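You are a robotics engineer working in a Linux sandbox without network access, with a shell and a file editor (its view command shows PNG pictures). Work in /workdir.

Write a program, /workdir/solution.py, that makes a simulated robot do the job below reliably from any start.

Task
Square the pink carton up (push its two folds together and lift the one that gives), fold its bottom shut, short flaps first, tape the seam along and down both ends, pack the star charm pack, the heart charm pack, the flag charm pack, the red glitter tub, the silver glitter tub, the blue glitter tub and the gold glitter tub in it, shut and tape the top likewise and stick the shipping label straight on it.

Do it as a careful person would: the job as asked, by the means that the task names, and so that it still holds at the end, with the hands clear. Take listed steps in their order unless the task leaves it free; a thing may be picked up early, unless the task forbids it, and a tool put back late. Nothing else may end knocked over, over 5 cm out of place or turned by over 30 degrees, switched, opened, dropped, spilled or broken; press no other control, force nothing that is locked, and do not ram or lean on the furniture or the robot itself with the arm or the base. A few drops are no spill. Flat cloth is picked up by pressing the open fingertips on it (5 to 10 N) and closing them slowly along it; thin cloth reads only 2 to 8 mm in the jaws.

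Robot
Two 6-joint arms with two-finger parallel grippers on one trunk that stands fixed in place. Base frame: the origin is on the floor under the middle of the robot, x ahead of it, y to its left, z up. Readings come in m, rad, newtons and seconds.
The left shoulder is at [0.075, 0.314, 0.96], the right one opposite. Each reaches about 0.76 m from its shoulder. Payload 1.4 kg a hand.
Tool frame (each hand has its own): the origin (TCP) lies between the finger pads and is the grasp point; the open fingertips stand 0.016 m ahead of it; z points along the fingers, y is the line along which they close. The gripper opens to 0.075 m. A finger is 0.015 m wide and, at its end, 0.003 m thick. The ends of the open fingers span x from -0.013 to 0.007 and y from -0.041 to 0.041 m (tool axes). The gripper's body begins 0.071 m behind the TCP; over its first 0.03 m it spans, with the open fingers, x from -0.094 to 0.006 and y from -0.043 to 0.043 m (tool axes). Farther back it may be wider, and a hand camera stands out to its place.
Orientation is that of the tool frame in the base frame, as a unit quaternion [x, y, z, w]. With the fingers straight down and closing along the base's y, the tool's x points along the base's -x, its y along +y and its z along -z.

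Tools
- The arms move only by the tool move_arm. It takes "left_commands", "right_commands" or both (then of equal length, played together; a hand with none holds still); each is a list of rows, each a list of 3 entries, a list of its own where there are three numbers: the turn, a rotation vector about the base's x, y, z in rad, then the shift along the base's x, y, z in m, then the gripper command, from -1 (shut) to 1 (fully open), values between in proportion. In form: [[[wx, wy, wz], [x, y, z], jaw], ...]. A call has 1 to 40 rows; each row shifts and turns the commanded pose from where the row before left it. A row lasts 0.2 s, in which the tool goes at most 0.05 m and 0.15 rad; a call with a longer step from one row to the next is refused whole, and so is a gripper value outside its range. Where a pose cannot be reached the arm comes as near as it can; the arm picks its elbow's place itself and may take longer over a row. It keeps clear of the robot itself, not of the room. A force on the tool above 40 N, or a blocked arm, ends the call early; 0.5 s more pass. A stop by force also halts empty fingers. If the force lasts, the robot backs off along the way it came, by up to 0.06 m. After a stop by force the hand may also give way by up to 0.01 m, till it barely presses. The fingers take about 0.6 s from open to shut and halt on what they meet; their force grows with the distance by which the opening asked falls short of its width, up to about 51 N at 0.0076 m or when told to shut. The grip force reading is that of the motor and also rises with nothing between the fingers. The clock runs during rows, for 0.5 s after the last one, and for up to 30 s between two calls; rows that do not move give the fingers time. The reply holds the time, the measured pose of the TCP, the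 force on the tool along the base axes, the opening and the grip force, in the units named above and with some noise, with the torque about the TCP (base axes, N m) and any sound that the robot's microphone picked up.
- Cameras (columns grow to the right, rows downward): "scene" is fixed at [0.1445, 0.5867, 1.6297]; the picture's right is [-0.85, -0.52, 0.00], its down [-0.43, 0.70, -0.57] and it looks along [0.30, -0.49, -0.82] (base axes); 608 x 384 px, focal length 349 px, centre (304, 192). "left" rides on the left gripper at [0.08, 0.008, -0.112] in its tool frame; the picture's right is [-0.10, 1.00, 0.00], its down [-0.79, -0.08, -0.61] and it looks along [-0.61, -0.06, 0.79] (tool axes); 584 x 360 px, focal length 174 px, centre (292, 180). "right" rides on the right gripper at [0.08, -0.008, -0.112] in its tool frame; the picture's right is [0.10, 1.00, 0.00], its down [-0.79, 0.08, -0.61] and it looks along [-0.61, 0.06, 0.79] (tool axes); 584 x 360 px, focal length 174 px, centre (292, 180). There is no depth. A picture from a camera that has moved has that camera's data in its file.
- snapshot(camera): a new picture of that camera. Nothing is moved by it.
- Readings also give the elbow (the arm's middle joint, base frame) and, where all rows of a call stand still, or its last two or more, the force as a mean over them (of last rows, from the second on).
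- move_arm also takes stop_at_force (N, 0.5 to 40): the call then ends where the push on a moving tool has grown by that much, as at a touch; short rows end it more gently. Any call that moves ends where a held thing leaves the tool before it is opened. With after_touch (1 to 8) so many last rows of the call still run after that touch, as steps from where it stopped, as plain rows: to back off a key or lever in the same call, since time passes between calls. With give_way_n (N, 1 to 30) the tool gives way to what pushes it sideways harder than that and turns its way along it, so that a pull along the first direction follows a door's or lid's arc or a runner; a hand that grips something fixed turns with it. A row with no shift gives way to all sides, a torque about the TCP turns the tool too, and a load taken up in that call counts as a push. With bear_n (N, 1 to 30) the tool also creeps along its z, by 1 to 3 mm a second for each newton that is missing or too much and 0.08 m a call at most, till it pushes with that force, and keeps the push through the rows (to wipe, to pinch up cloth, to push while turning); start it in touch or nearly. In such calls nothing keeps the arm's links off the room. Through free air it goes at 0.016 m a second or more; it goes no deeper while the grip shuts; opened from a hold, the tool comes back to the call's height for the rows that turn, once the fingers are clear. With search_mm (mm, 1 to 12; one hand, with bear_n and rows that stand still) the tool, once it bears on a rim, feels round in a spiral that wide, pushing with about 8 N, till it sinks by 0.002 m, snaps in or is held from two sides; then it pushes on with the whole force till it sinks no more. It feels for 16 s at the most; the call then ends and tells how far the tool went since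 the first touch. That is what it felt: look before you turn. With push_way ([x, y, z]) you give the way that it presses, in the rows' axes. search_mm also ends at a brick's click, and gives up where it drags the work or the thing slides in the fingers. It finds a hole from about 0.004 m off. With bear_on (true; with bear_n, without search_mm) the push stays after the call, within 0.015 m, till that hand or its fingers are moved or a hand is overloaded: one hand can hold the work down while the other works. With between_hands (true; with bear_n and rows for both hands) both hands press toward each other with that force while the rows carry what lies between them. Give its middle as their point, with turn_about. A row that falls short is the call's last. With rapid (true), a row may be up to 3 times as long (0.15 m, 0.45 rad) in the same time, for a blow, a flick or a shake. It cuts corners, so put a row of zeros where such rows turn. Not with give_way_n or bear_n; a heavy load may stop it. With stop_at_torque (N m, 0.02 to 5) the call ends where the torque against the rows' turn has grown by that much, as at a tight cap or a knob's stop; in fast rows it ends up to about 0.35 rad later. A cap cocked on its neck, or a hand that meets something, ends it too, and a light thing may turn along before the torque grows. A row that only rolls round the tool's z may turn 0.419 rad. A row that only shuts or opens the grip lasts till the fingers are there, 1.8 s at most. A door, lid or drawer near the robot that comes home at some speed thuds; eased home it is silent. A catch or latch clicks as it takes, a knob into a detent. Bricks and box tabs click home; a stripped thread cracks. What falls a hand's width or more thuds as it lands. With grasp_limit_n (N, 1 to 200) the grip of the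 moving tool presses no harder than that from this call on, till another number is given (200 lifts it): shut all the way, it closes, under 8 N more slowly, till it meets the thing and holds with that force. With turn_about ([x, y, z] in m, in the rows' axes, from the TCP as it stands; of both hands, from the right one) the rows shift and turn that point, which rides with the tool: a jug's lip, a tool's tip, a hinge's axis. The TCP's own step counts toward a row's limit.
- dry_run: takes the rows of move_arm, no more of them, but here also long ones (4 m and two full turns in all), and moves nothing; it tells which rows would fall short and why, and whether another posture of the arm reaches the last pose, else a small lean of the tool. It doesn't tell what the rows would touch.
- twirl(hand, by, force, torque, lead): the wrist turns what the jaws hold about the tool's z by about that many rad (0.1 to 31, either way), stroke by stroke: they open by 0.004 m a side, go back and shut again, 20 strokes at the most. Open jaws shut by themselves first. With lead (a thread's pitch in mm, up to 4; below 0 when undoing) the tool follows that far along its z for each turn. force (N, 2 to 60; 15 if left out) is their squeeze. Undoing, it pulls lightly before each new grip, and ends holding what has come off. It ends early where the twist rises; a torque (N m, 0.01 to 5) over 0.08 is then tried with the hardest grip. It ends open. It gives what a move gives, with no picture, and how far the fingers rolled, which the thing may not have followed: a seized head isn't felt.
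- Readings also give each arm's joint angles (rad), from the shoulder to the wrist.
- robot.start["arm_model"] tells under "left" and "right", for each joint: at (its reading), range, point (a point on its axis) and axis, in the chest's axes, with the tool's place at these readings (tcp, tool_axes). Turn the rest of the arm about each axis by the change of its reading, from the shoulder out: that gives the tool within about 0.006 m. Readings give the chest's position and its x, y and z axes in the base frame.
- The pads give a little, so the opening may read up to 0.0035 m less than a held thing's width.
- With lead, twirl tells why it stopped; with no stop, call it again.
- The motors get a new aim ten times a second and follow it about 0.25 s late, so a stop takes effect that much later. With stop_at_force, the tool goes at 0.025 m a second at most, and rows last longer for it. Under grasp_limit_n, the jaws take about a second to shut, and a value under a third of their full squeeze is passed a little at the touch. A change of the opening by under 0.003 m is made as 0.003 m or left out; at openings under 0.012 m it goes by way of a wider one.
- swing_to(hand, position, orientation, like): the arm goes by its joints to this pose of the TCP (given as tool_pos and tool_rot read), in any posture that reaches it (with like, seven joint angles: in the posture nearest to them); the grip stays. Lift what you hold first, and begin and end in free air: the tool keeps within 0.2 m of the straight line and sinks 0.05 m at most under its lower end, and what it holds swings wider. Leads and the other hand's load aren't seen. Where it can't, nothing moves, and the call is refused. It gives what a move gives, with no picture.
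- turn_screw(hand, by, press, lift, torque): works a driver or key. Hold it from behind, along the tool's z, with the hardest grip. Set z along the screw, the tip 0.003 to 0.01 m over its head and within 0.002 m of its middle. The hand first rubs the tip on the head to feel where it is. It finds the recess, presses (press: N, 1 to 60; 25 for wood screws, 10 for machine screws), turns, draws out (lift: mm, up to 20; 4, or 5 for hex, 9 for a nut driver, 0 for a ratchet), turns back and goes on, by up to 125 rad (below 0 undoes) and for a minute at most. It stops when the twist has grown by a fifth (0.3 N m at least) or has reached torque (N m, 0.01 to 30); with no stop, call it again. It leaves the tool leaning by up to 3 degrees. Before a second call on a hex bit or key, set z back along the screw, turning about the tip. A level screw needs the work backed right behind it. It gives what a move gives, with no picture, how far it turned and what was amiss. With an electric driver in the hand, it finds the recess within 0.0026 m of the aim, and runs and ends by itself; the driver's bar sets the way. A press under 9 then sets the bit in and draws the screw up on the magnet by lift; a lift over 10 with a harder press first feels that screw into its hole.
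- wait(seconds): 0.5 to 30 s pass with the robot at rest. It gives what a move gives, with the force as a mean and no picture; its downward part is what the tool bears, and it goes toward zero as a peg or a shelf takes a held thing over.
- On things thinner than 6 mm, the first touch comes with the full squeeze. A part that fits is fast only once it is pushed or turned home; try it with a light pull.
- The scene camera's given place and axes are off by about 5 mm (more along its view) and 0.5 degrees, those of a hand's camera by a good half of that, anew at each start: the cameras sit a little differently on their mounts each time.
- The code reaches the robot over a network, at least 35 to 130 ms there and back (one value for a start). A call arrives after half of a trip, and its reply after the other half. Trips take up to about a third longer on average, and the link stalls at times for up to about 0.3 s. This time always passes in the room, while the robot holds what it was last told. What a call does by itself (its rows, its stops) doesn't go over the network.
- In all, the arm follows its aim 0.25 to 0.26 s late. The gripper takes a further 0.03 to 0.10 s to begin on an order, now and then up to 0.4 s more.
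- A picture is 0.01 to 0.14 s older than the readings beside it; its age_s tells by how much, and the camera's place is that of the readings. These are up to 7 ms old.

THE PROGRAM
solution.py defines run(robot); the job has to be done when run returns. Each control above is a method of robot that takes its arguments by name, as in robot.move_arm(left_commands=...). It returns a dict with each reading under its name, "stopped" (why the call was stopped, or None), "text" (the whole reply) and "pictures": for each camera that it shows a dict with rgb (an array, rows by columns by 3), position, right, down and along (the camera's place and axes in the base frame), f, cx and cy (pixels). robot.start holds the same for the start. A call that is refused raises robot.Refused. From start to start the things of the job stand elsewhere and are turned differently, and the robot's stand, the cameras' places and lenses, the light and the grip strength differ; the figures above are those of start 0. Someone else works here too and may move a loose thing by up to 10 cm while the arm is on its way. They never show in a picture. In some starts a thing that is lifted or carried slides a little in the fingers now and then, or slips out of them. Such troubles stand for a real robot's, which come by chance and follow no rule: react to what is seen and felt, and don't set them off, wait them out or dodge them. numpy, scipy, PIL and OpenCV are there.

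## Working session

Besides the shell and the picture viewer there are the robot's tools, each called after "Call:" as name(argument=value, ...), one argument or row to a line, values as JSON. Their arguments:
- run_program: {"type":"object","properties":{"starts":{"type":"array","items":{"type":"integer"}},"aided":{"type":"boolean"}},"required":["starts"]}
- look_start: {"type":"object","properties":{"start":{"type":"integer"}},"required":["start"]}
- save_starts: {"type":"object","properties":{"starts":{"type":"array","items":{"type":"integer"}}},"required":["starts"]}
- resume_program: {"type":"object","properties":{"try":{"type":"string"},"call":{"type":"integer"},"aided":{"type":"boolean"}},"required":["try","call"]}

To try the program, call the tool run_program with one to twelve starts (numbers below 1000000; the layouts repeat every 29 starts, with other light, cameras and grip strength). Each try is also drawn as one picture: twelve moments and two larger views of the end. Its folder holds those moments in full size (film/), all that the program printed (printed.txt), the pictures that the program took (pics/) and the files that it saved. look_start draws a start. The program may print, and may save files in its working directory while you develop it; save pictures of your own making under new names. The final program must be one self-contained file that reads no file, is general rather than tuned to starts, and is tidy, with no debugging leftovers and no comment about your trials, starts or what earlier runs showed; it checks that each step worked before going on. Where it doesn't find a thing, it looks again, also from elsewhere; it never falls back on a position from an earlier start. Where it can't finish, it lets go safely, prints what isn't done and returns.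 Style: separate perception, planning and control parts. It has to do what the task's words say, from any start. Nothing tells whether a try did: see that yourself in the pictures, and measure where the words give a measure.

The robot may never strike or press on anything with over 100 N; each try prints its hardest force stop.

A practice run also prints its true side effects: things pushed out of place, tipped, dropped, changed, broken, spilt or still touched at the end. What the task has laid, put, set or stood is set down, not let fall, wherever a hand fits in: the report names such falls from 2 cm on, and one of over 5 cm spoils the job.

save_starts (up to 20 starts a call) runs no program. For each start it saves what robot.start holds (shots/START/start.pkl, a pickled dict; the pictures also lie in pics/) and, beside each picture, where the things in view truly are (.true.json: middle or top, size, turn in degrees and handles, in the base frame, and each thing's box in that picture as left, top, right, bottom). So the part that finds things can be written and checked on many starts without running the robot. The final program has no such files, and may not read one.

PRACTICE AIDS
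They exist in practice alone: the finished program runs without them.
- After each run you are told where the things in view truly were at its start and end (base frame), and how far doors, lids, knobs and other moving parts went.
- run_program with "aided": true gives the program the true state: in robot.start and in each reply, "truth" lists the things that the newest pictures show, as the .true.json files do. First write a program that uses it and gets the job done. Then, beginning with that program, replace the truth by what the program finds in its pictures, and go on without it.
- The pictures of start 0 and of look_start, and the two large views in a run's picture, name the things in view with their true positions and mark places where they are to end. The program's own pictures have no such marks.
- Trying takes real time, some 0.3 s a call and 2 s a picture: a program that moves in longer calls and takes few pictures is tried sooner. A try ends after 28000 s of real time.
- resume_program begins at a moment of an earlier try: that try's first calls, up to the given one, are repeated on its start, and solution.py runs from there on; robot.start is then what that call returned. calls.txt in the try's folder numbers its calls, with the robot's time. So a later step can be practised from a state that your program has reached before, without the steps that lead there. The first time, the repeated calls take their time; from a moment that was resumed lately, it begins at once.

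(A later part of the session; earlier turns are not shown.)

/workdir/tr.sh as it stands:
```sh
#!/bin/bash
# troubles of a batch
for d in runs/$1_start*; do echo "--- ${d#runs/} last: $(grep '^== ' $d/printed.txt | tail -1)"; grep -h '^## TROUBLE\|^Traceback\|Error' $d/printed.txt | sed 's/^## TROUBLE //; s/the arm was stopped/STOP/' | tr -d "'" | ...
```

```bash
cd /workdir && cat dev.py dry.py; cat tl.sh
```

```text
"""development harness: logging, checkpoints, resume"""
import sys,os,glob,pickle,time,traceback,json
sys.path.insert(0,'/workdir/prog')
from z_job import *
import z_job,h_eyes,d_finders
np.set_printoptions(precision=3,suppress=True,linewidth=220)
I=lambda v,k=1:'('+','.join(str(int(round(x*k))) for x in v)+')'
def startno(): return int(os.getcwd().split('start')[-1].split('_')[0])
class Proxy:
    def __init__(s,robot): s.r=robot; s.start=robot.start; s.Refused=robot.Refused; s.n=0; s.truth={}; s.fresh={}; s.note(robot.start); s.after=None
    def note(s,reply):
        for t in reply.get('truth') or []: s.truth[t['name']]=t; s.fresh[t['name']]=t
    def __getattr__(s,name):
        def call(**k):
            s.n+=1; reply=getattr(s.r,name)(**k)
            if name=='snapshot': s.note(reply)
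            else:
                s.fresh={}
                ex={k:v for k,v in reply.items() if v and ('reach' in k or not k.startswith(('left','right','chest','time','text','truth','pictures','stops so far')))}
                if ex: print('      !',str(ex)[:170])
            return reply
        return call
def told(T):
    o=[]
    for k,t in T.items():
        if k=='pink carton': o.append(f"C{I(t['centre'],1e3)} y{t['yaw']:.0f} t{t['tilt']}")
        elif k=='shipping label' and not(t['tilt']==0 and t['centre'][2]==0.815): o.append(f"L{I(t['centre'],1e3)} y{t['yaw']:.0f} t{t['tilt']}")
        elif 'carton' in k and abs(t.get('now',0))>2.5: o.append(''.join(w[0] for w in k.split()[2:])+f"={t['now']:.0f}")
    return ' '.join(sorted(o))
def carton_error(c,T):
    f=T.get('pink carton')
    if not f: return ''
    ws=[w.mean(0) for w in c.parts()[:2]]; e=min((w-f['centre'] for w in ws),key=np.linalg.norm)
    return f"err{I(e,1e3)} {wrap(c.yaw-f['yaw'],180):.1f}"
def show(c): return f"{I(c.place,1e3)} y{c.yaw:.0f} l{c.lean:.0f} f{I(c.flaps)}"
class Dev:
    def __init__(s,robot,verbose=(),peek=()):
        s.robot=Proxy(robot); s.verbose,s.peek=verbose,peek; s.step=''; s.done=[]; s.k=0; s.saved=[]
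        state=None
        if robot.start['time']>0.5:
            for f in sorted(glob.glob(f'/workdir/runs/*_start{startno()}*/ck_*.pkl')):
                t=float(f.split('_')[-1][:-4])
                if abs(t-robot.start['time'])<0.4:
                    c=pickle.load(open(f,'rb'))
                    if all(gap(c['read'][h],read_pose(robot.start,h))[0]<0.002 for h in HANDS): state=c
            if not state: raise SystemExit('no checkpoint')
            s.robot.start=dict(robot.start,pictures=state['pictures']); s.robot.n=state['n']; s.done=state['done']; s.robot.truth=state['truth']
        s.pictures={h:{k:v for k,v in p.items() if k!='rgb'} for h,p in s.robot.start['pictures'].items()}
        s.job=job=Job(s.robot)
        if state:
            job.rig.hands=state['hands']; job.eyes.optics=state['optics']; job.eyes.scene=state['scene']
            for name,d in state['own'].items(): (job if name=='job' else getattr(job,name)).__dict__.update(d)
        s.hook()
    def log(s,tag):
        rig=s.job.rig; t=f"[{rig.now['time']:.0f}] {tag}"
        for h in s.moved:
            t+=f" {h[0]}{I(rig.pose(h)[:3,3],1e3)} e{I(rig.lag(h),1e3)} F{I(rig.now[h+'_contact_force'])} w{rig.opening(h)*1e3:.0f}"
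        g=s.robot.fresh.get('blue tape gun'); H=s.job.gunner.held
        if g and H is not None:
            G=rig.pose('right')@inv(H); t+=f" G{I(G[:3,3]-g['centre'],1e3)} R{I(apply(inv(s.job.eyes.scene.carton.frame())@G,Gun.ROLLER),1e3)}"
            import gt; Gt=gt.true_gun(g,G)[0]; t+=f" dG{I(gt.delta(G,Gt)[1])} Rt{I(apply(inv(s.job.eyes.scene.carton.frame())@Gt,Gun.ROLLER),1e3)}"
        print(t,'|',told(s.robot.fresh),flush=True)
    def hook(s):
        rig,eyes=s.job.rig,s.job.eyes; move,view=rig.move,eyes.view
        def init(e,why):
            Exception.__init__(e,why); print(f'\n## TROUBLE call {s.robot.n} t={rig.now["time"]:.0f} {s.step}:',why[:120],[f'{f.name}:{f.lineno}' for f in traceback.extract_stack() if '/prog/' in f.filename][1:6],flush=True)
        Trouble.__init__=init
        def match(names): return any(n in s.step for n in names)
        def moved(legs,**k):
            fr=sys._getframe(1); name=fr.f_code.co_name
            if name=='track': fr=fr.f_back
            tag=f'{fr.f_code.co_name}:{fr.f_lineno}'; s.moved=list(legs)
            try: move(legs,**k)
            finally:
                if name!='travel' and match(s.peek):
                    for c in ('scene','left','right')[:3 if 'label on' in s.step else 1]: s.robot.snapshot(camera=c)
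                if name!='travel' and match(s.verbose): s.log(tag)
        rig.move=moved
        def viewed(camera,*a):
            v=view(camera,*a); s.k+=1
            if s.step!='find the things' or os.path.exists('/workdir/KEEP_SURVEY'):
                w=copy.copy(v); w.rgb=np.uint8(v.rgb.clip(0,255)); w.clear=np.uint8(v.clear); w.truth=dict(s.robot.fresh); w.step=s.step; w.index=s.k; v.index=s.k
                pickle.dump(w,open(f'v{s.k:03d}.pkl','wb'))
            return v
        eyes.view=viewed
        ids=lambda V:[getattr(v,'index',0) for v in V]
        def fc(views,guess,*a):
            c,fit=d_finders.fit_carton(views,guess,*a); pickle.dump((guess,a,c),open(f'fit{ids(views)[0]:03d}.pkl','wb'))
            print(f"   carton {ids(views)} {show(c)} a{fit.agreement:.2f} n{fit.count} {carton_error(c,s.robot.fresh)} | {told(s.robot.fresh)}"); return c,fit
        def ft(views,kind,*a,**k):
            th,sc=d_finders.find_thing(views,kind,*a,**k); t=s.robot.fresh.get(kind.name)
            print(f"   {kind.name} {ids(views)[:3]} {I(th.place,1e3)} s{sc:.2f}",t and f"err{I(th.place-t['centre'][:2],1e3)} {wrap(th.yaw-t['yaw'],90) if kind.symmetry else 0:.0f} z{t['centre'][2]} t{t.get('tilt')}"); return th,sc
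        def fg(views,guess,**k):
            G,fit=d_finders.fit_gun(views,guess,**k); t=s.robot.fresh.get('blue tape gun')
            print(f"   gun {ids(views)} {I(G[:3,3],1e3)} y{bearing(G[:,0]):.0f} d{I((inv(guess)@G)[:3,3],1e3)}{I(np.degrees(rotvec((inv(guess)@G)[:3,:3])))} a{fit.agreement:.2f} n{fit.count}",t and f"err{I(G[:3,3]-t['centre'],1e3)} {wrap(bearing(G[:,0])-t['yaw']):.1f}"); return G,fit
        def fa(views,c,side):
            a=d_finders.flap_angle(views,c,side); print(f'     {side}={a:.0f}',end=''); return a
        for m in list(sys.modules.values()):
            if getattr(m,'__file__',None) and '/prog/' in m.__file__ and os.path.basename(m.__file__)>='h':
                m.fit_carton,m.find_thing,m.fit_gun,m.flap_angle=fc,ft,fg,fa
    def checkpoint(s):
        job=s.job; job.rig.now=s.robot.wait(seconds=0.5); t=job.rig.now['time']
        plain=lambda o:{k:v for k,v in o.__dict__.items() if not isinstance(v,(Rig,Eyes,Worker)) and not callable(v)}
        own={k:plain(v) for k,v in job.__dict__.items() if isinstance(v,Worker)}; own['job']=plain(job)
        pickle.dump(dict(n=s.robot.n,done=s.done,hands=job.rig.hands,optics=job.eyes.optics,scene=job.eyes.scene,own=own,pictures=s.pictures,truth=s.robot.truth,
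                         read={h:read_pose(job.rig.now,h) for h in HANDS}),open(f'ck_{len(s.done):02d}_{t:.2f}.pkl','wb'))
        print(f'== {len(s.done)} {s.step}: t={t:.1f} call {s.robot.n}',flush=True)
    def run(s,last=None,steps=None):
        try:
            for words,step in steps or s.job.steps():
                if words in s.done: continue
                s.step=words
                s.job.persist(step) if hasattr(s.job,'persist') else step()
                s.done.append(words); s.checkpoint()
                if last and last in words: break
        except Trouble as e: print('TROUBLE',s.step,':',e,'@',[f'{f.name}:{f.lineno}' for f in traceback.extract_tb(e.__traceback__)][1:5]); s.robot.snapshot(camera='scene'); print(told(s.robot.fresh))
        except Exception: traceback.print_exc(file=sys.stdout)
        if not last and not steps:
            s.step='withdraw'
            try: s.job.withdraw(len(s.done)<len(s.job.steps()))
            except Exception: traceback.print_exc(file=sys.stdout)
        print(' '*2600+'.')
"""kinematic dry run with oracle eyes: python3 dry.py [-f FIRST_STEP] [-l LAST] START.."""
import sys,os,pickle,time,traceback
sys.path.insert(0,'/workdir/prog')
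from z_job import *
import z_job,h_eyes
np.set_printoptions(precision=3,suppress=True,linewidth=220)
W=pickle.load(open('/workdir/worlds.pkl','rb'))
MODS=[m for m in list(sys.modules.values()) if '/prog/' in (getattr(m,'__file__',None) or '')]
def soft(ok,why):
    if not ok and ('reach' in why or 'room' in why): raise Trouble(why)
for m in MODS:
    m.expect=soft; m.search_carton=lambda v,g,*a:g; m.flap_angle=lambda v,c,s:c.angle(s); m.fit_gun=lambda v,g,**k:(g,Fit(0,0,1,99)); m.fit_carton=lambda v,g,*a:(g,Fit(0,0,1,99))
FAULT=float(os.environ.get('FAULT',0))
class Fake:
    class Refused(Exception): pass
    def __init__(s,n):
        s.start=pickle.load(open(f'/workdir/shots/{n%29}/start.pkl','rb')); s.now={k:v for k,v in s.start.items() if k!='pictures'}
        s.T={h:read_pose(s.now,h) for h in HANDS}; s.worst={}; s.job=None; s.moving=[]
    def note(s,key,v,more=''):
        if v<s.worst.get(key,(9,))[0]:
            f=[f for f in traceback.extract_stack() if ('/prog/' in f.filename or f.name=='survey') and f.name not in('move','play','track','travel','go','anchor')][-1]; s.worst[key]=(v,f'{f.name}:{f.lineno}{more and chr(47)+more}')
    def put(s):
        B={}
        for h in HANDS:
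            q,r=ARMS[h].solve(s.T[h]); s.note('room '+h[0],r)
            s.now[h+'_tool_pos']=s.T[h][:3,3].tolist(); s.now[h+'_tool_rot']=Rotation.from_matrix(s.T[h][:3,:3]).as_quat().tolist()
            H=s.job.rig.hands[h]; B[h]=spheres_at(h,H.bias.true(s.T[h],-H.effort(H.aim,NO_PUSH)/Arm.STIFFNESS),s.now[h+'_width'],H.load)
            sc=s.job.eyes.scene
            if sc:
                s.note('clutter',clearance(B[h],sc.clutter+STAND),f'{h[0]}{np.argmin([clearance(b[None],sc.clutter+STAND) for b in B[h]])}' if clearance(B[h],sc.clutter+STAND)<0.01 else '')
                others=sc.solids('table','carton')[len(STAND)+len(sc.clutter):]
                if others: s.note('things',clearance(B[h][[0,1,2,3,4,5,6,7,-1]],others))
            if sc and any(f.name=='travel' for f in traceback.extract_stack()) and h in s.moving:
                P=[]
                for part in sc.carton.parts()[:8]:
                    F=frame(part[0],np.column_stack([unit(part[k]-part[0]) for k in (4,2,1)])); p=apply(inv(F),part); P.append(Solid(F,p.min(0),p.max(0)))
                s.note('carton',clearance(B[h],P),f'{h[0]}{np.argmin([clearance(b[None],P) for b in B[h]])}' if clearance(B[h],P)<0.01 else '')
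        big=lambda b:b[b[:,3]>0.015]
        s.note('arms',clearance(big(B['left']),STAND[:0]+[Solid(frame(),(9,9,9),(10,10,10))],big(B['right'])))
    def move_arm(s,**k):
        n=max(map(len,k.values())); s.moving=[key[:-9] for key in k]
        for i in range(n):
            for key,rows in k.items():
                h=key[:-9]; w,d,j=rows[i]; assert len(rows)==n and np.linalg.norm(d)<=0.05 and np.linalg.norm(w)<=0.15,(w,d)
                s.T[h]=frame(s.T[h][:3,3]+d,matrix(w)@s.T[h][:3,:3]); s.now[h+'_width']=(j+1)*0.0375 if not(len(s.job.rig.hands[h].load) and FAULT) else max(0.023,(j+1)*0.0375+0.004)
            s.put()
        s.now['time']+=0.2*n+0.6; s.now['stopped']=None
        if FAULT and s.job.eyes.scene and np.random.rand()<FAULT:
            s.now['stopped']='force'; print('   fault at',[f.name for f in traceback.extract_stack() if '/prog/' in f.filename][1:5])
        return dict(s.now)
    def swing_to(s,hand,position,orientation): s.T[hand]=frame(position,Rotation.from_quat(orientation).as_matrix()); s.put(); return dict(s.now)
    def wait(s,seconds): s.now['time']+=seconds; return dict(s.now)
def world(n):
    w=W[n]
    if isinstance(w,Scene): return copy.deepcopy(w)
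    c,G,goods,front,side,S,label=w; return Scene(c,{g.kind:g for g in goods},G,label,front,S+feeder(label),side)
def oracle(job,n):
    e=job.eyes
    def survey():
        job.rig.travel(REST,UNSURVEYED,OPEN); e.scene=world(n); return e.scene
    job.taper.taped=lambda:False
    z_job.Seam.feel=lambda *a:0; z_job.Seam.miss=lambda *a:0*Z
    e.survey=survey; e.view=lambda *c:None; job.gunner.look=lambda:None; job.taper.start=lambda seam:job.rig.move({'right':[seam.gun(s)@job.gunner.held for s in (Seam.READY,Seam.START)]}); e.thing=lambda h,t:t; e.goods=lambda k:None; e.label_on=lambda c:None; e.label_on_feeder=lambda h:False; h_eyes.find_thing=lambda v,k,*a,**kw:(e.scene.label,1)
    if hasattr(sys.modules['__main__'],'more'): more(job)
exec(open('/workdir/dry_more.py').read()) if os.path.exists('/workdir/dry_more.py') else None
if __name__=='__main__':
  a=sys.argv[1:]; first=last=None; every='-v' in a; a=[x for x in a if x!='-v']
  CK=None
  if '-c' in a: k=a.index('-c'); CK=a[k+1]; del a[k:k+2]
  if '-l' in a: k=a.index('-l'); last=a[k+1]; del a[k:k+2]
  if '-f' in a: k=a.index('-f'); first=a[k+1]; del a[k:k+2]
  for n in (map(int,a) if a else W):
    r=Fake(n); job=r.job=Job(r); oracle(job,n); t0=time.time(); out=[]; on=not first
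    done=[]
    if CK:
        c=pickle.load(open(CK,'rb')); job.rig.hands=c['hands']; job.eyes.scene=c['scene']; done=c['done']
        for name,d in c['own'].items(): (job if name=='job' else getattr(job,name)).__dict__.update(d)
        for h in HANDS: r.T[h]=job.rig.hands[h].sent
        for h in HANDS: r.now[h+'_tool_pos']=r.T[h][:3,3].tolist(); r.now[h+'_tool_rot']=Rotation.from_matrix(r.T[h][:3,:3]).as_quat().tolist()
    for words,step in job.steps():
        if words in done: continue
        r.worst={}; on=on or first in words
        try: job.persist(step) if FAULT else step()
        except Trouble as e: out.append(f'   TROUBLE {words}: {e} {[f"{f.name}:{f.lineno}" for f in traceback.extract_tb(e.__traceback__)][1:4]}'); break
        lim={'room l':0.1,'room r':0.1,'clutter':0.004,'things':0.0,'arms':0.012,'carton':0.008}
        bad=[f'{k} {v:.3f}@{w}' for k,(v,w) in r.worst.items() if v<lim[k] or every]
        if bad and on: out.append(f'   {words}: '+', '.join(bad))
        if last and last in words: break
    print(n,''.join(k.name[0] for k in job.eyes.scene.packed),f"t={r.now['time']:.0f} cpu={time.time()-t0:.0f}",*out,sep='\n' if out else ' ')
#!/bin/bash
# tl.sh RUN_startS from to: compact taping log
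awk -v a=$2 -v b=$3 '/^\[/{t=substr($1,2)+0} t>=a&&t<=b' runs/$1/printed.txt | grep -h 'start:\|press:\|steady\|tape:\|heard\|TROUBLE' | sed -E "s/ [lrfb][bt]f=(90|89|88|87)//g; s/ [lrb]w=[0-9]*//g; s/ r\([-0-9,]*\)//; s/ w2[0-9]//; s/ G\([-0-9,]*\)//; s/ dG\([-0-9,]*\)//; s/press:[0-9]* //; s/ t90//; s/ *! \{'heard': '(.*)'\}/   \1/" | cut -c1-130 | awk '/^   /{printf " %s",$1;next}{printf "\n%s",$0}'
```

```bash
cd /workdir && cat prog/h_eyes.py prog/d_finders.py
```

```text
from g_rig import *

# ---------------------------------------------------------------------------------------------------------------------
# Looking: moving the cameras to where they can see, and keeping the scene up to date
# ---------------------------------------------------------------------------------------------------------------------

GOODS_AREA, LABEL_AREA, GUN_AREA = ((0.22, -0.35), (0.8, 0.45)), ((0.45, -0.2), (0.85, 0.35)), ((0.25, -0.85), (0.78, -0.25))


class Eyes:
    def __init__(self, rig, optics):
        self.rig, self.optics, self.scene, self.latest = rig, optics, None, []

    def view(self, camera, hide_loads=True):
        arms = np.vstack([self.rig.spheres(hand, hide_loads) for hand in HANDS if hand != camera])
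        return self.optics.view(camera, self.rig.snapshot(camera), self.rig.opening(camera) if camera in HANDS else 0, arms)

    def tour(self, hand, poses, solids):
        views = []
        for T in poses:
            self.rig.travel({hand: T}, solids, OPEN)
            views.append(self.view(hand))
        self.rig.travel({hand: REST[hand]}, solids)
        return views

    def survey(self):
        """Calibrates the arms on the flat carton and finds everything."""
        self.rig.travel(REST, UNSURVEYED, OPEN)
        views = [self.view("scene")]
        for hand, above in zip(HANDS, (OVER_GOODS, OVER_GUN)):
            views += self.tour(hand, [ARMS[hand].pose(vec(*q)) for q in CALIBRATION[hand]] + above, UNSURVEYED)
        guess = search_carton(views[:1], Carton(vec(0.45, -0.18), -90, 88, standing=False), 0.18, 30)
        carton, agreement = self.optics.calibrate(views, fit_carton(views[:1], guess, 0, 0)[0])
        expect(agreement > 0.7, "the flat carton is not found")
        self.rig.set_biases(self.optics.biases)
        gun, score = find_gun(views, *GUN_AREA)
        expect(score > 0.5, "the tape gun is not found")
        label, score = find_thing(views, LABEL, *LABEL_AREA)
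        expect(score > 0.5, "the shipping label is not found")
        goods = find_goods(views, GOODS, *GOODS_AREA, [label.place])
        known = [carton.solid(), *Gun.solids(gun), *feeder(label), *(thing.solid() for thing in goods.values())]
        front, side, clutter = survey_table(views, known)
        self.scene = Scene(carton, goods, gun, label, front, clutter + feeder(label), side)

    def carton(self, guess, hands=HANDS, lean=6.0, loose=()):
        """Looks at the carton with the fixed camera and from the given hands, which go to where they see it well.

        `loose` names the flaps whose angles are to be measured.
        """
        scene = self.scene
        scene.carton, scene.becoming = guess, (scene.carton, *scene.becoming)[:4]
        self.rig.travel({hand: vantage(hand, guess, scene.solids()) for hand in hands}, scene.solids())
        views = self.latest = [self.view(camera) for camera in ("scene", *hands)]
        doubts = [12 if side in loose else 2 for side in SIDES]
        carton, fit = fit_carton(views, guess, lean, doubts)
        if fit.agreement < 0.75:
            other = fit_carton(views, search_carton(views, guess, 0.12, 30), lean, doubts)
            carton, fit = max((carton, fit), other, key=lambda found: found[1].count)
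        for again in (True, False):
            fitted, carton = carton, carton.folded(**{side: flap_angle(views, carton, side) for side in loose})
            if not again or max(abs(np.subtract(carton.flaps, fitted.flaps))) < 9:
                break
            carton, fit = fit_carton(views, carton, lean, 2)
        expect(fit.agreement > 0.45, "the carton is not seen as it should be")
        scene.carton, scene.becoming = carton, ()
        return carton

    def carton_anew(self, hands):
        """Finds the carton wherever it has got to, in whichever of its possible shapes."""
        scene = self.scene
        self.rig.travel({hand: REST[hand] for hand in hands}, scene.solids() + [shape.solid() for shape in scene.becoming])
        views = [self.view(camera) for camera in ("scene", *hands)]
        found = [fit_carton(views, guess, 12, [12 if side in shape.loose() else 1 for side in SIDES])
                 for shape in (scene.carton, *scene.becoming) for guess in (shape, search_carton(views, shape, 0.12, 45))]
        best = max(found, key=lambda option: option[1].count * option[1].agreement)[0]
        self.carton(best, hands, lean=8, loose=best.loose())

    def glance(self, *hands):
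        """The carton as seen from where the hands are now, or None if it isn't about where it was."""
        carton, fit = fit_carton([self.view(camera) for camera in ("scene", *hands)], self.scene.carton, 0, 3)
        return carton if fit.agreement > 0.5 else None

    def carton_stayed(self, *hands):
        carton = self.glance(*hands)
        return carton is not None and np.linalg.norm(carton.place - self.scene.carton.place) < 0.012

    def goods(self, kinds):
        """Looks the table over for goods whose place is not known."""
        scene = self.scene
        for kind in kinds:
            scene.goods.pop(kind, None)
        self.rig.travel(REST, scene.solids())
        views = [self.view("scene")]
        for hand, poses in (("left", OVER_GOODS), ("right", [vantage("right", scene.carton, scene.solids())])):
            views += self.tour(hand, [T for T in poses if merit(hand, [T], scene.solids(), 0.075) > 0.5], scene.solids())
            for view in views:
                view.hide(scene.carton.parts(), margin=2)
            taken = [thing.place for thing in (scene.label, *scene.goods.values())]
            scene.goods.update(find_goods(views, [kind for kind in kinds if kind not in scene.goods], *GOODS_AREA, taken))
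            if all(kind in scene.goods for kind in kinds):
                return
        raise Trouble("not all the goods are found")

    def inside(self, kinds):
        """Those of the goods that are seen to stand in the open carton."""
        carton, solids = self.scene.carton, self.scene.solids()
        self.rig.travel({"left": REST["left"], "right": over_carton("right", carton, solids)}, solids, OPEN)
        taken = [Stowage.way(carton, kind)[-1][:2, 3] for kind in self.scene.packed]
        views, span = [self.view("right")], vec(0.07, 0.1)
        return [kind for kind in kinds if find_thing(views, kind, carton.place - span, carton.place + span, taken, TABLE + Stowage.FLOOR)[1] > 0.55]

    def thing(self, hand, thing):
        """A thing as a hand above it sees it, or None if it isn't there."""
        taken = [other.place for other in self.scene.goods.values() if other.kind != thing.kind]
        seen, score = find_thing([self.view(hand)], thing.kind, thing.place - 0.02, thing.place + 0.02, taken)
        turn = wrap(seen.yaw - thing.yaw, thing.kind.symmetry) if thing.kind.symmetry else 0.0
        return replace(seen, yaw=thing.yaw + turn) if score > 0.6 else None

    def gun(self, guess=None):
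        """Looks for the gun: first under the right hand if it is thought to lie there, then all over its side of the table."""
        scene = self.scene
        gun = None if guess is None else gun_near(self.view("right"), guess)
        if gun is None:
            gun, score = find_gun(self.tour("right", OVER_GUN, scene.solids()), *GUN_AREA)
            expect(score > 0.5, "the tape gun is not found")
        scene.gun = gun

    def label(self):
        """Looks closely at the label on its feeder, and farther round if it isn't there."""
        scene = self.scene
        target = vec(*scene.label.place, TABLE + LABEL.height)
        options = [eye(target, 0.23, pointing(yaw, pitch)) for pitch in (30, 40, 50) for yaw in (-15, -30)]
        self.rig.travel({"left": max(options, key=lambda T: merit("left", [T], scene.solids(), 0.075, 0.03))}, scene.solids(), OPEN)
        label, score = find_thing([self.view("left")], LABEL, scene.label.place - 0.02, scene.label.place + 0.02)
        if score < 0.5:
            label, score = find_thing([self.view("scene"), *self.tour("left", OVER_GOODS, scene.solids())], LABEL, *LABEL_AREA)
        expect(score > 0.5, "the shipping label is not found")
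        scene.label = label

    def label_on_feeder(self):
        """Tells whether the left hand, which is above the dark feeder, still sees white on it."""
        view, label = self.view("left"), self.scene.label
        rgb, seen = view.lookup(apply(upright(label.place, wrap(label.yaw, 180)), grid((0, -0.022), (0.04, 0.024), LABEL.height, 0.004)))
        return seen.any() and (rgb[seen].min(1) > 0.7 * view.table_grey()).mean() > 0.5

    def label_on(self, carton):
        """The label on the carton's top as the latest views of the carton show it, or None."""
        place = Sticker.place(carton)[:3, 3]
        label, score = find_thing(self.latest, LABEL, place[:2] - 0.02, place[:2] + 0.02, base=place[2] - LABEL.height)
        return label if score > 0.5 else None
from c_sight import *
from scipy.linalg import block_diag

# ---------------------------------------------------------------------------------------------------------------------
# Perception: calibrating the arms on the flat carton, and finding the things of the job
# ---------------------------------------------------------------------------------------------------------------------


def spread(*deviations):
    return np.diag(np.hstack(deviations) ** 2)


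class Optics:
    """Knows where the cameras truly are, and turns pictures into views."""

    # The readings are close to the truth in the middle of the work space; most of their error is in the wrist.
    MIDDLE = vec(0.05, 0.62, 1.52, 0.98, 1.53, 0.2)
    OFFSETS, OFFSET_SPREAD = vec(0, 0.009, 0.006, 0, 0, 0), vec(0.01, 0.007, 0.009, 0.045, 0.03, 0.045)

    def __init__(self, pictures, tools):
        self.given = {hand: inv(tools[hand]) @ camera_pose(pictures[hand]) for hand in HANDS}
        self.biases = {hand: self.bias(hand, np.r_[self.OFFSETS, np.zeros(9)]) for hand in HANDS}
        self.scene = np.eye(4)

    def bias(self, hand, values):
        arm = ARMS[hand]
        error = arm.pose(self.MIDDLE + values[:6] + arm.sag(self.MIDDLE))[:3, 3] - arm.pose(self.MIDDLE)[:3, 3]
        return Bias(arm, self.given[hand] @ twist(values[9:]), values[:6], values[6:9] - error)

    def view(self, camera, picture, opening, arms):
        """`arms` are spheres round those parts of the robot that may be in the way."""
        view = View(camera, picture)
        self.place(view)
        view.hide_balls(arms)
        if camera in HANDS:
            view.hide(hand_parts(opening), view.pose @ inv(self.biases[camera].mount))
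        return view

    def place(self, view):
        if view.camera in HANDS:
            bias = self.biases[view.camera]
            view.pose = bias.true(view.given @ inv(self.given[view.camera])) @ bias.mount
        else:
            view.pose = view.given @ self.scene

    def fit_mount(self, hand, views):
        """The camera's place on the tool, from the outline of the open fingers."""
        bare = [view.above_row(205) for view in views if view.camera == hand]
        fingers = {"black": finger_parts(0.075)}
        return fit_outline(lambda x: (fingers, [self.given[hand] @ twist(x)] * len(bare)), np.zeros(6),
                           spread([0.003] * 3, [0.004] * 3), bare, (14, 7, 3, 2), (1e-5, 1e-5))

    def calibrate(self, views, carton):
        """Fits the errors of both arms and all cameras to many views of the flat carton."""
        start = [*carton.place, np.radians(carton.yaw), *np.zeros(6)]
        priors = [spread(0.02, 0.02, 0.05, 0.005, 0.005, 0.008, [0.009] * 3)]
        for hand in HANDS:
            mount = self.fit_mount(hand, views)
            start += [*self.OFFSETS, 0, 0, 0, *mount.values]
            priors += [spread(self.OFFSET_SPREAD, [0.0025] * 3), mount.covariance + spread([0.001] * 3, [0.005] * 3)]
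        joints = {}
        for view in views:
            if view.camera in HANDS:
                q = ARMS[view.camera].solve(view.given @ inv(self.given[view.camera]))[0]
                joints[view] = q + ARMS[view.camera].sag(q)

        def model(x):
            self.biases = {hand: self.bias(hand, values) for hand, values in zip(HANDS, x[9:].reshape(2, 15))}
            self.scene, poses = twist(x[3:9]), []
            for view in views:
                bias = self.biases.get(view.camera)
                poses.append(shifted(bias.arm.pose(joints[view] + bias.offsets), bias.shift) @ bias.mount if bias
                             else view.given @ self.scene)
            return {"lit pink": replace(carton, place=x[:2], yaw=np.degrees(x[2])).upper_face()}, poses

        fit = fit_outline(model, np.array(start), block_diag(*priors), views, (30, 30, 20, 12, 7, 4, 3, 3))
        for view, pose in zip(views, model(fit.values)[1]):
            view.pose = pose
        return replace(carton, place=fit.values[:2], yaw=np.degrees(fit.values[2])), fit.agreement


def find_thing(views, kind, low, high, taken=(), base=TABLE):
    """The best match for a kind of thing within an area, and its score."""
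    def yaws(first, last, step):
        return np.arange(first, last, step) if kind.symmetry else [0.0]

    height, margin = base + kind.height, kind.half + 0.015
    plan = Plan(views, np.subtract(low, margin), np.add(high, margin), height, 0.002)
    place, yaw, _ = plan.match(kind.zones, kind.shape, yaws(-kind.symmetry / 2, kind.symmetry / 2, 9), taken)
    plan = Plan(views, place - margin - 0.025, place + margin + 0.025, height, 0.001)
    place, yaw, score = plan.match(kind.zones, kind.shape, yaws(yaw - 9, yaw + 10, 1.5), taken)
    return Thing(kind, place, yaw), score


def find_goods(views, kinds, low, high, taken):
    """Those of the goods that are found in an area; the silver tub comes last, as the other tubs' rims resemble it."""
    found = {}
    for kind in sorted(kinds, key=lambda kind: "silver" in kind.name):
        thing, score = find_thing(views, kind, low, high, taken + [other.place for other in found.values()])
        if score > 0.62:
            found[kind] = thing
    return found


def search_carton(views, guess, span, turn):
    """The place and yaw, roughly, at which the carton's shape covers the most pink and the least else."""
    masks = []
    for view in views:
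        pink = view.layer("pink")[0] * view.clear
        masks.append(cv2.resize(2 * pink - view.clear, None, fx=0.25, fy=0.25, interpolation=cv2.INTER_AREA) / (pink.sum() + 500))
    best = -np.inf, guess
    for yaw in guess.yaw + np.arange(-turn, turn + 1, 7.5):
        corners = np.vstack(replace(guess, yaw=yaw).parts())
        for shift in grid((-span, -span), (span + 0.001, span + 0.001), 0.0, 0.02).reshape(-1, 3):
            score = 0
            for view, mask in zip(views, masks):
                hull = cv2.convexHull((view.project(corners + shift).clip(-2e4, 2e4) * 4).astype(np.int32))
                score += mask[cv2.fillConvexPoly(np.zeros(mask.shape, np.uint8), hull, 1, shift=4) > 0].sum()
            if score > best[0]:
                best = score, replace(guess, place=guess.place + shift[:2], yaw=yaw)
    return best[1]


def fit_carton(views, guess, lean=6.0, flaps=15.0):
    """The carton that fits the pink outline best; lean and flaps tell how far those may be from the guess."""
    def carton(x):
        return replace(guess, place=x[:2], yaw=np.degrees(x[2]), lean=np.degrees(x[3]), flaps=tuple(np.degrees(x[4:])))

    start = np.r_[guess.place, np.radians([guess.yaw, guess.lean, *guess.flaps])]
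    prior = spread(0.02, 0.02, np.radians([8, lean, *np.broadcast_to(flaps, 4)]) + 1e-4)
    poses = [view.pose for view in views]
    fit = fit_outline(lambda x: ({"pink": carton(x).parts()}, poses), start, prior, views, (20, 14, 9, 6, 4, 3), (0.0015, 0.004))
    return carton(fit.values), fit


def flap_angle(views, carton, side):
    """The angle at which the edges of a flap, whose cut faces stand out pale, lie best on edges in the pictures."""
    half, angles = (LONG if side in HANDS else SHORT) / 2 - SLOT, np.arange(-45, 96, 1.5)
    edges = [(x, 0, FLAP) for x in np.linspace(0.004 - half, half - 0.004, 30)]
    edges += [(x, BOARD / 2, z) for x in (-half, half) for z in np.linspace(0.025, FLAP - 0.004, 8)]
    points, score = np.array([apply(carton.flap(side, angle), edges) for angle in angles]), 0
    for view in views:
        pixels = view.project(points)
        score = score + ((sample(view.edges(), pixels) - 0.3) * (sample(view.clear, pixels) > 0.99)).sum(1)
    return angles[score.argmax()] - 2


def tape_cover(views, carton):
    """The share of the seam, and that of the upper part of the near wall, that is seen to be under tape."""
    seam = [(x, y, BOARD / 2) for x in np.linspace(-0.1, 0.1, 21) for y in (-0.004, 0.004)]
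    tail = [(-LONG / 2 - BOARD, 0, -z) for z in np.linspace(0.008, 0.032, 7)]
    shares = []
    for points, normal in ((seam, Z), (tail, -X)):
        facing = [view for view in views if (apply(inv(carton.frame()), view.pose[:3, 3]) - points[0]) @ normal > 0.03]
        taped = [sample(view.layer("orange")[0], view.project(apply(carton.frame(), points))) > 0.5 for view in facing]
        shares.append(np.any(taped, 0).mean() if facing else 1.0)
    return shares


def fit_gun(views, guess):
    """The pose of the gun on the table, from the outlines of its roll and handle."""
    prior, poses = spread(0.012, 0.012, 1e-4, 1e-4, 1e-4, 0.12), [view.pose for view in views]
    return guess @ twist(fit_outline(lambda x: (Gun.parts(guess @ twist(x)), poses), np.zeros(6), prior, views, (14, 9, 6, 4, 3)).values)


def gun_near(view, guess):
    """The pose of the gun if a view shows it about where it is thought to lie, else None."""
    G = fit_gun([view], fit_gun([view], guess))
    coloured = np.maximum(view.layer("orange")[0], view.layer("blue")[0])
    masks = [view.silhouette([apply(inv(view.pose) @ G, part)]) * view.clear for part in (Gun.ROLL, Gun.HANDLE)]
    return G if all((mask * coloured).sum() > 0.7 * mask.sum() > 50 for mask in masks) else None


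def gun_in_hand(view, guess):
    """The pose of the gun in the fingers, between which it may have slid and turned, from its roll's core; or None."""
    def pose(x):
        return guess @ frame(Gun.GRIP) @ twist(x) @ frame(-Gun.GRIP)

    fit = fit_outline(lambda x: ({"deep blue": [apply(pose(x), Gun.CORE)]}, [view.pose]), np.zeros(6),
                      spread(0.008, 0.002, 0.003, 1e-3, 0.04, 1e-3), [view], (40, 30, 20, 14, 9, 6, 4, 3))
    return pose(fit.values) if fit.agreement > 0.5 else None


def find_gun(views, low, high):
    """The pose of the gun lying anywhere in an area, and the score of the match."""
    roll, score = find_thing(views, ROLL, low, high)
    plan = Plan(views, roll.place - 0.22, roll.place + 0.22, Gun.HEIGHT + 0.01, 0.003)
    handle = np.array([(x, Gun.GRIP[1], 0) for x in np.linspace(-0.14, -0.04, 12)])
    poses = [upright(roll.place, yaw, Gun.HEIGHT) @ frame(-Gun.HUB) for yaw in range(-180, 180, 2)]
    pixels = (np.array([apply(G, handle)[:, :2] for G in poses]) - plan.points[0, 0, :2]) / plan.step
    blue = sample(cv2.GaussianBlur(plan.layer("blue"), (0, 0), 2), pixels[..., ::-1]).mean(1)
    return fit_gun(views, poses[blue.argmax()]), min(score, 2 * blue.max())


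TABLE_AREA = (0.17, -0.95), (0.9, 0.6)


def survey_table(views, known):
    """The x of the table's front edge, the y of its left one, and boxes round what stands on it besides the known solids."""
    plan = Plan(views, *TABLE_AREA, TABLE, 0.004)
    wood = plan.layer("wood")[:, 70:-70].mean(1)
    front = plan.points[np.flatnonzero(wood[:80] > 0.5 * wood.max()).max(), 0, 0] + plan.step
    strip = np.log(plan.rgb[abs(plan.points[:, 0, 0] - front - 0.18) < 0.15] + 0.03)
    step = np.linalg.norm(np.median(strip[:, 2:] - strip[:, :-2], 0), axis=1)
    side = plan.points[0, 1 + (step * (plan.points[0, 1:-1, 1] > 0.25)).argmax(), 1]
    cover = np.minimum(plan.layer("not table"), Plan(views, *TABLE_AREA, TABLE + 0.05, plan.step).layer("not table"))
    taken = (cv2.blur(cover, (3, 3)) > 0.4) & (abs(plan.points[..., 0] - front - 0.225) < 0.205) & (plan.points[..., 1] < side)
    for solid in known:
        taken &= solid.distance(plan.points) > 0.012 + min(0.06, 1.1 * (solid.corners()[:, 2].max() - TABLE))
    taken = cv2.morphologyEx(np.uint8(taken), cv2.MORPH_CLOSE, np.ones((3, 3)))
    count, labels = cv2.connectedComponents(cv2.morphologyEx(taken, cv2.MORPH_OPEN, np.ones((5, 5))))
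    solids = []
    for blob in (plan.points[labels == label] for label in range(1, count)):
        low, size = blob.min(0), np.ptp(blob, axis=0)
        if size[1] > 0.3 and low[0] > front + 0.3:
            solids.append(Solid(frame(low, rot(Y, 18)), (0, 0, 0), (0.1, size[1], 0.31)))
        elif len(blob) > 80:
            solids.append(Solid(frame(low), (0, 0, 0), size + (0.075 if low[1] > 0 else 0.1) * Z))
    return front, side, solids
```

```bash
cd /workdir && for s in 2 4 7 10 14 16 18 22 24 25 27 28; do echo "-- $s: $(grep -h '^== ' runs/058_start$s/printed.txt | tail -1 | cut -c1-80)"; done; ./tr.sh 058 150 | head -90
```

```text
-- 2: == 24 put the gun back: t=1531.2 call 1355
-- 4: == 4 square the carton up: t=187.9 call 154
-- 7: == 4 square the carton up: t=215.0 call 169
-- 10: == 4 square the carton up: t=216.8 call 172
-- 14: == 4 square the carton up: t=218.3 call 176
-- 16: == 4 square the carton up: t=193.9 call 161
-- 18: == 3 make room: t=105.0 call 62
-- 22: == 4 square the carton up: t=256.0 call 195
-- 24: == 2 lay the gun aside: t=85.5 call 46
-- 25: == 4 square the carton up: t=221.4 call 167
-- 27: == 4 square the carton up: t=138.8 call 101
-- 28: == 3 make room: t=144.8 call 92
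--- 058_start10 last: == 4 square the carton up: t=216.8 call 172
call 120 t=172 square the carton up: STOP: stopped in row 2 (right hand): the force on the tool passed its limit at 40 N (the readings are fro [square
call 423 t=466 tape the bottom: the tape doesnt lie along the seam and down the wall [tape:104, expect:18]
call 447 t=492 tape the bottom: the right hand cant reach where it has to go [tape:87, prepare:53, go:19, travel:196, expect:18]
call 483 t=529 tape the bottom: the right hand cant reach where it has to go [tape:87, prepare:53, go:19, travel:196, expect:18]
--- 058_start14 last: == 4 square the carton up: t=218.3 call 176
call 351 t=396 tape the bottom: the tape gun is not where it was seen [tape:87, prepare:52, take_for_taping:214, carry_to:259, take:195]
call 361 t=406 tape the bottom: the carton is not seen as it should be [recover:68, carton_anew:76, carton:64, expect:18]
call 400 t=458 tape the bottom: the tape gun is not where it was seen [tape:87, prepare:52, take_for_taping:214, carry_to:259, take:195]
--- 058_start16 last: == 4 square the carton up: t=193.9 call 161
call 352 t=365 tape the bottom: the tape doesnt take [tape:90, start:69]
call 425 t=444 tape the bottom: the tape doesnt take [tape:90, start:69]
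call 448 t=472 tape the bottom: the right hand cant reach where it has to go [tape:87, prepare:52, take_for_taping:214, carry_to:259, take:186]
--- 058_start18 last: == 3 make room: t=105.0 call 62
call 85 t=121 square the carton up: STOP: stopped in row 4 (right hand): the force on the tool passed its limit at 43 N (the readings are fro [square:
call 107 t=140 square the carton up: STOP: stopped in row 5 (left hand): the force on the tool passed its limit at 40 N (the readings are from [square
call 129 t=159 square the carton up: STOP: stopped in row 5 (left hand): the force on the tool passed its limit at 44 N (the readings are from [square
--- 058_start2 last: == 24 put the gun back: t=1531.2 call 1355
call 138 t=194 square the carton up: STOP: stopped in row 5 (right hand): the force on the tool passed its limit at 44 N (the readings are fro [square
call 318 t=382 tape the bottom: the carton is not seen as it should be [tape:87, prepare:55, carton:64, expect:18]
call 446 t=513 tape the bottom: the tape doesnt lie along the seam and down the wall [tape:104, expect:18]
call 885 t=1075 pack 7 of the goods: STOP: stopped in row 9 (left hand): the held thing left the tool; the commanded pose is now the measured  [pack:5
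call 986 t=1190 start the tops first long flap: the long flap did not go in over the short ones [start_long_flap:154, expect:18]
call 1215 t=1392 tape the top: the tape doesnt lie along the seam and down the wall [tape:104, expect:18]
call 1382 t=1554 stick the label on: the label has stayed on its feeder [stick:46]
call 1397 t=1569 stick the label on: the label cant be reached [stick:39, peel:25, expect:18]
call 1436 t=1600 stick the label on: the label has stayed on its feeder [stick:46]
--- 058_start22 last: == 4 square the carton up: t=256.0 call 195
call 120 t=179 make room: the left hand missed the red glitter tub [make_room:52, make_room:165, clear:149, <genexpr>:149, put_by:143]
call 395 t=469 tape the bottom: the tape gun is not where it was seen [tape:87, prepare:52, take_for_taping:215, take:195]
call 456 t=530 tape the bottom: the tape doesnt take [tape:90, start:69]
call 459 t=540 tape the bottom: STOP: stopped in row 23 (right hand): the held thing left the tool; the commanded pose is now the measure [recover:66,
--- 058_start24 last: == 2 lay the gun aside: t=85.5 call 46
call 87 t=136 make room: the goods stay in the way [make_room:52, make_room:165, expect:18]
call 96 t=146 make room: the goods stay in the way [make_room:52, make_room:165, expect:18]
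call 105 t=156 make room: the goods stay in the way [make_room:52, make_room:165, expect:18]
--- 058_start25 last: == 4 square the carton up: t=221.4 call 167
call 153 t=207 square the carton up: STOP: stopped in row 5 (right hand): the force on the tool passed its limit at 42 N (the readings are fro [square
call 358 t=404 tape the bottom: the tape doesnt take [tape:90, start:69]
call 424 t=472 tape the bottom: the tape doesnt take [tape:90, start:69]
call 495 t=547 tape the bottom: the tape doesnt take [tape:90, start:69]
--- 058_start27 last: == 4 square the carton up: t=138.8 call 101
call 276 t=327 tape the bottom: the tape gun is not where it was seen [tape:87, prepare:52, take_for_taping:214, carry_to:259, take:195]
call 315 t=379 tape the bottom: the tape gun is not where it was seen [tape:87, prepare:52, take_for_taping:214, carry_to:259, take:195]
call 354 t=431 tape the bottom: the tape gun is not where it was seen [tape:87, prepare:52, take_for_taping:214, carry_to:259, take:195]
--- 058_start28 last: == 3 make room: t=144.8 call 92
call 101 t=153 square the carton up: STOP: stopped in row 5 (left hand): the force on the tool passed its limit at 57 N (the readings are from [square
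call 123 t=174 square the carton up: STOP: stopped in row 5 (left hand): the force on the tool passed its limit at 48 N (the readings are from [square
call 145 t=195 square the carton up: STOP: stopped in row 5 (left hand): the force on the tool passed its limit at 40 N (the readings are from [square
--- 058_start4 last: == 4 square the carton up: t=187.9 call 154
call 140 t=174 square the carton up: STOP: stopped in row 5 (right hand): the force on the tool passed its limit at 46 N (the readings are fro [square
call 435 t=437 tape the bottom: the tape doesnt lie along the seam and down the wall [tape:104, expect:18]
call 555 t=542 tape the bottom: the tape doesnt lie along the seam and down the wall [tape:104, expect:18]
call 579 t=566 tape the bottom: the right hand cant reach where it has to go [tape:87, prepare:53, go:19, travel:196, expect:18]
--- 058_start7 last: == 4 square the carton up: t=215.0 call 169
call 155 t=201 square the carton up: STOP: stopped in row 5 (right hand): the force on the tool passed its limit at 46 N (the readings are fro [square
call 250 t=310 start the bottoms first long flap: the carton is not seen as it should be [start_long_flap:136, spread:128, carton:64, expect:18]
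call 338 t=383 fold the bottoms long flaps: the carton is not seen as it should be [fold_long_flaps:173, carton:64, expect:18]
call 426 t=458 tape the bottom: the tape doesnt take [tape:90, start:69]
call 492 t=527 tape the bottom: the tape doesnt take [tape:90, start:69]
call 592 t=625 tape the bottom: STOP: left hand out of reach, approached as far as the arm can [tape:92, go_on:40, <lambda>:92, steady:75, move:130]
call 594 t=626 tape the bottom: STOP: right hand out of reach, approached as far as the arm can [tape:93, roll:26, go_on:40, <lambda>:26, press:18]
call 596 t=627 tape the bottom: STOP: stopped in row 1 (left hand): the arm was blocked (arm near the other arm); the commanded pose is n [tape:93, ro
call 598 t=628 tape the bottom: STOP: right hand out of reach, approached as far as the arm can [tape:93, roll:26, go_on:40, <lambda>:26, press:18]
call 600 t=629 tape the bottom: STOP: stopped in row 1 (left hand): the arm was blocked (arm near the other arm); the commanded pose is n [tape:93, ro
```

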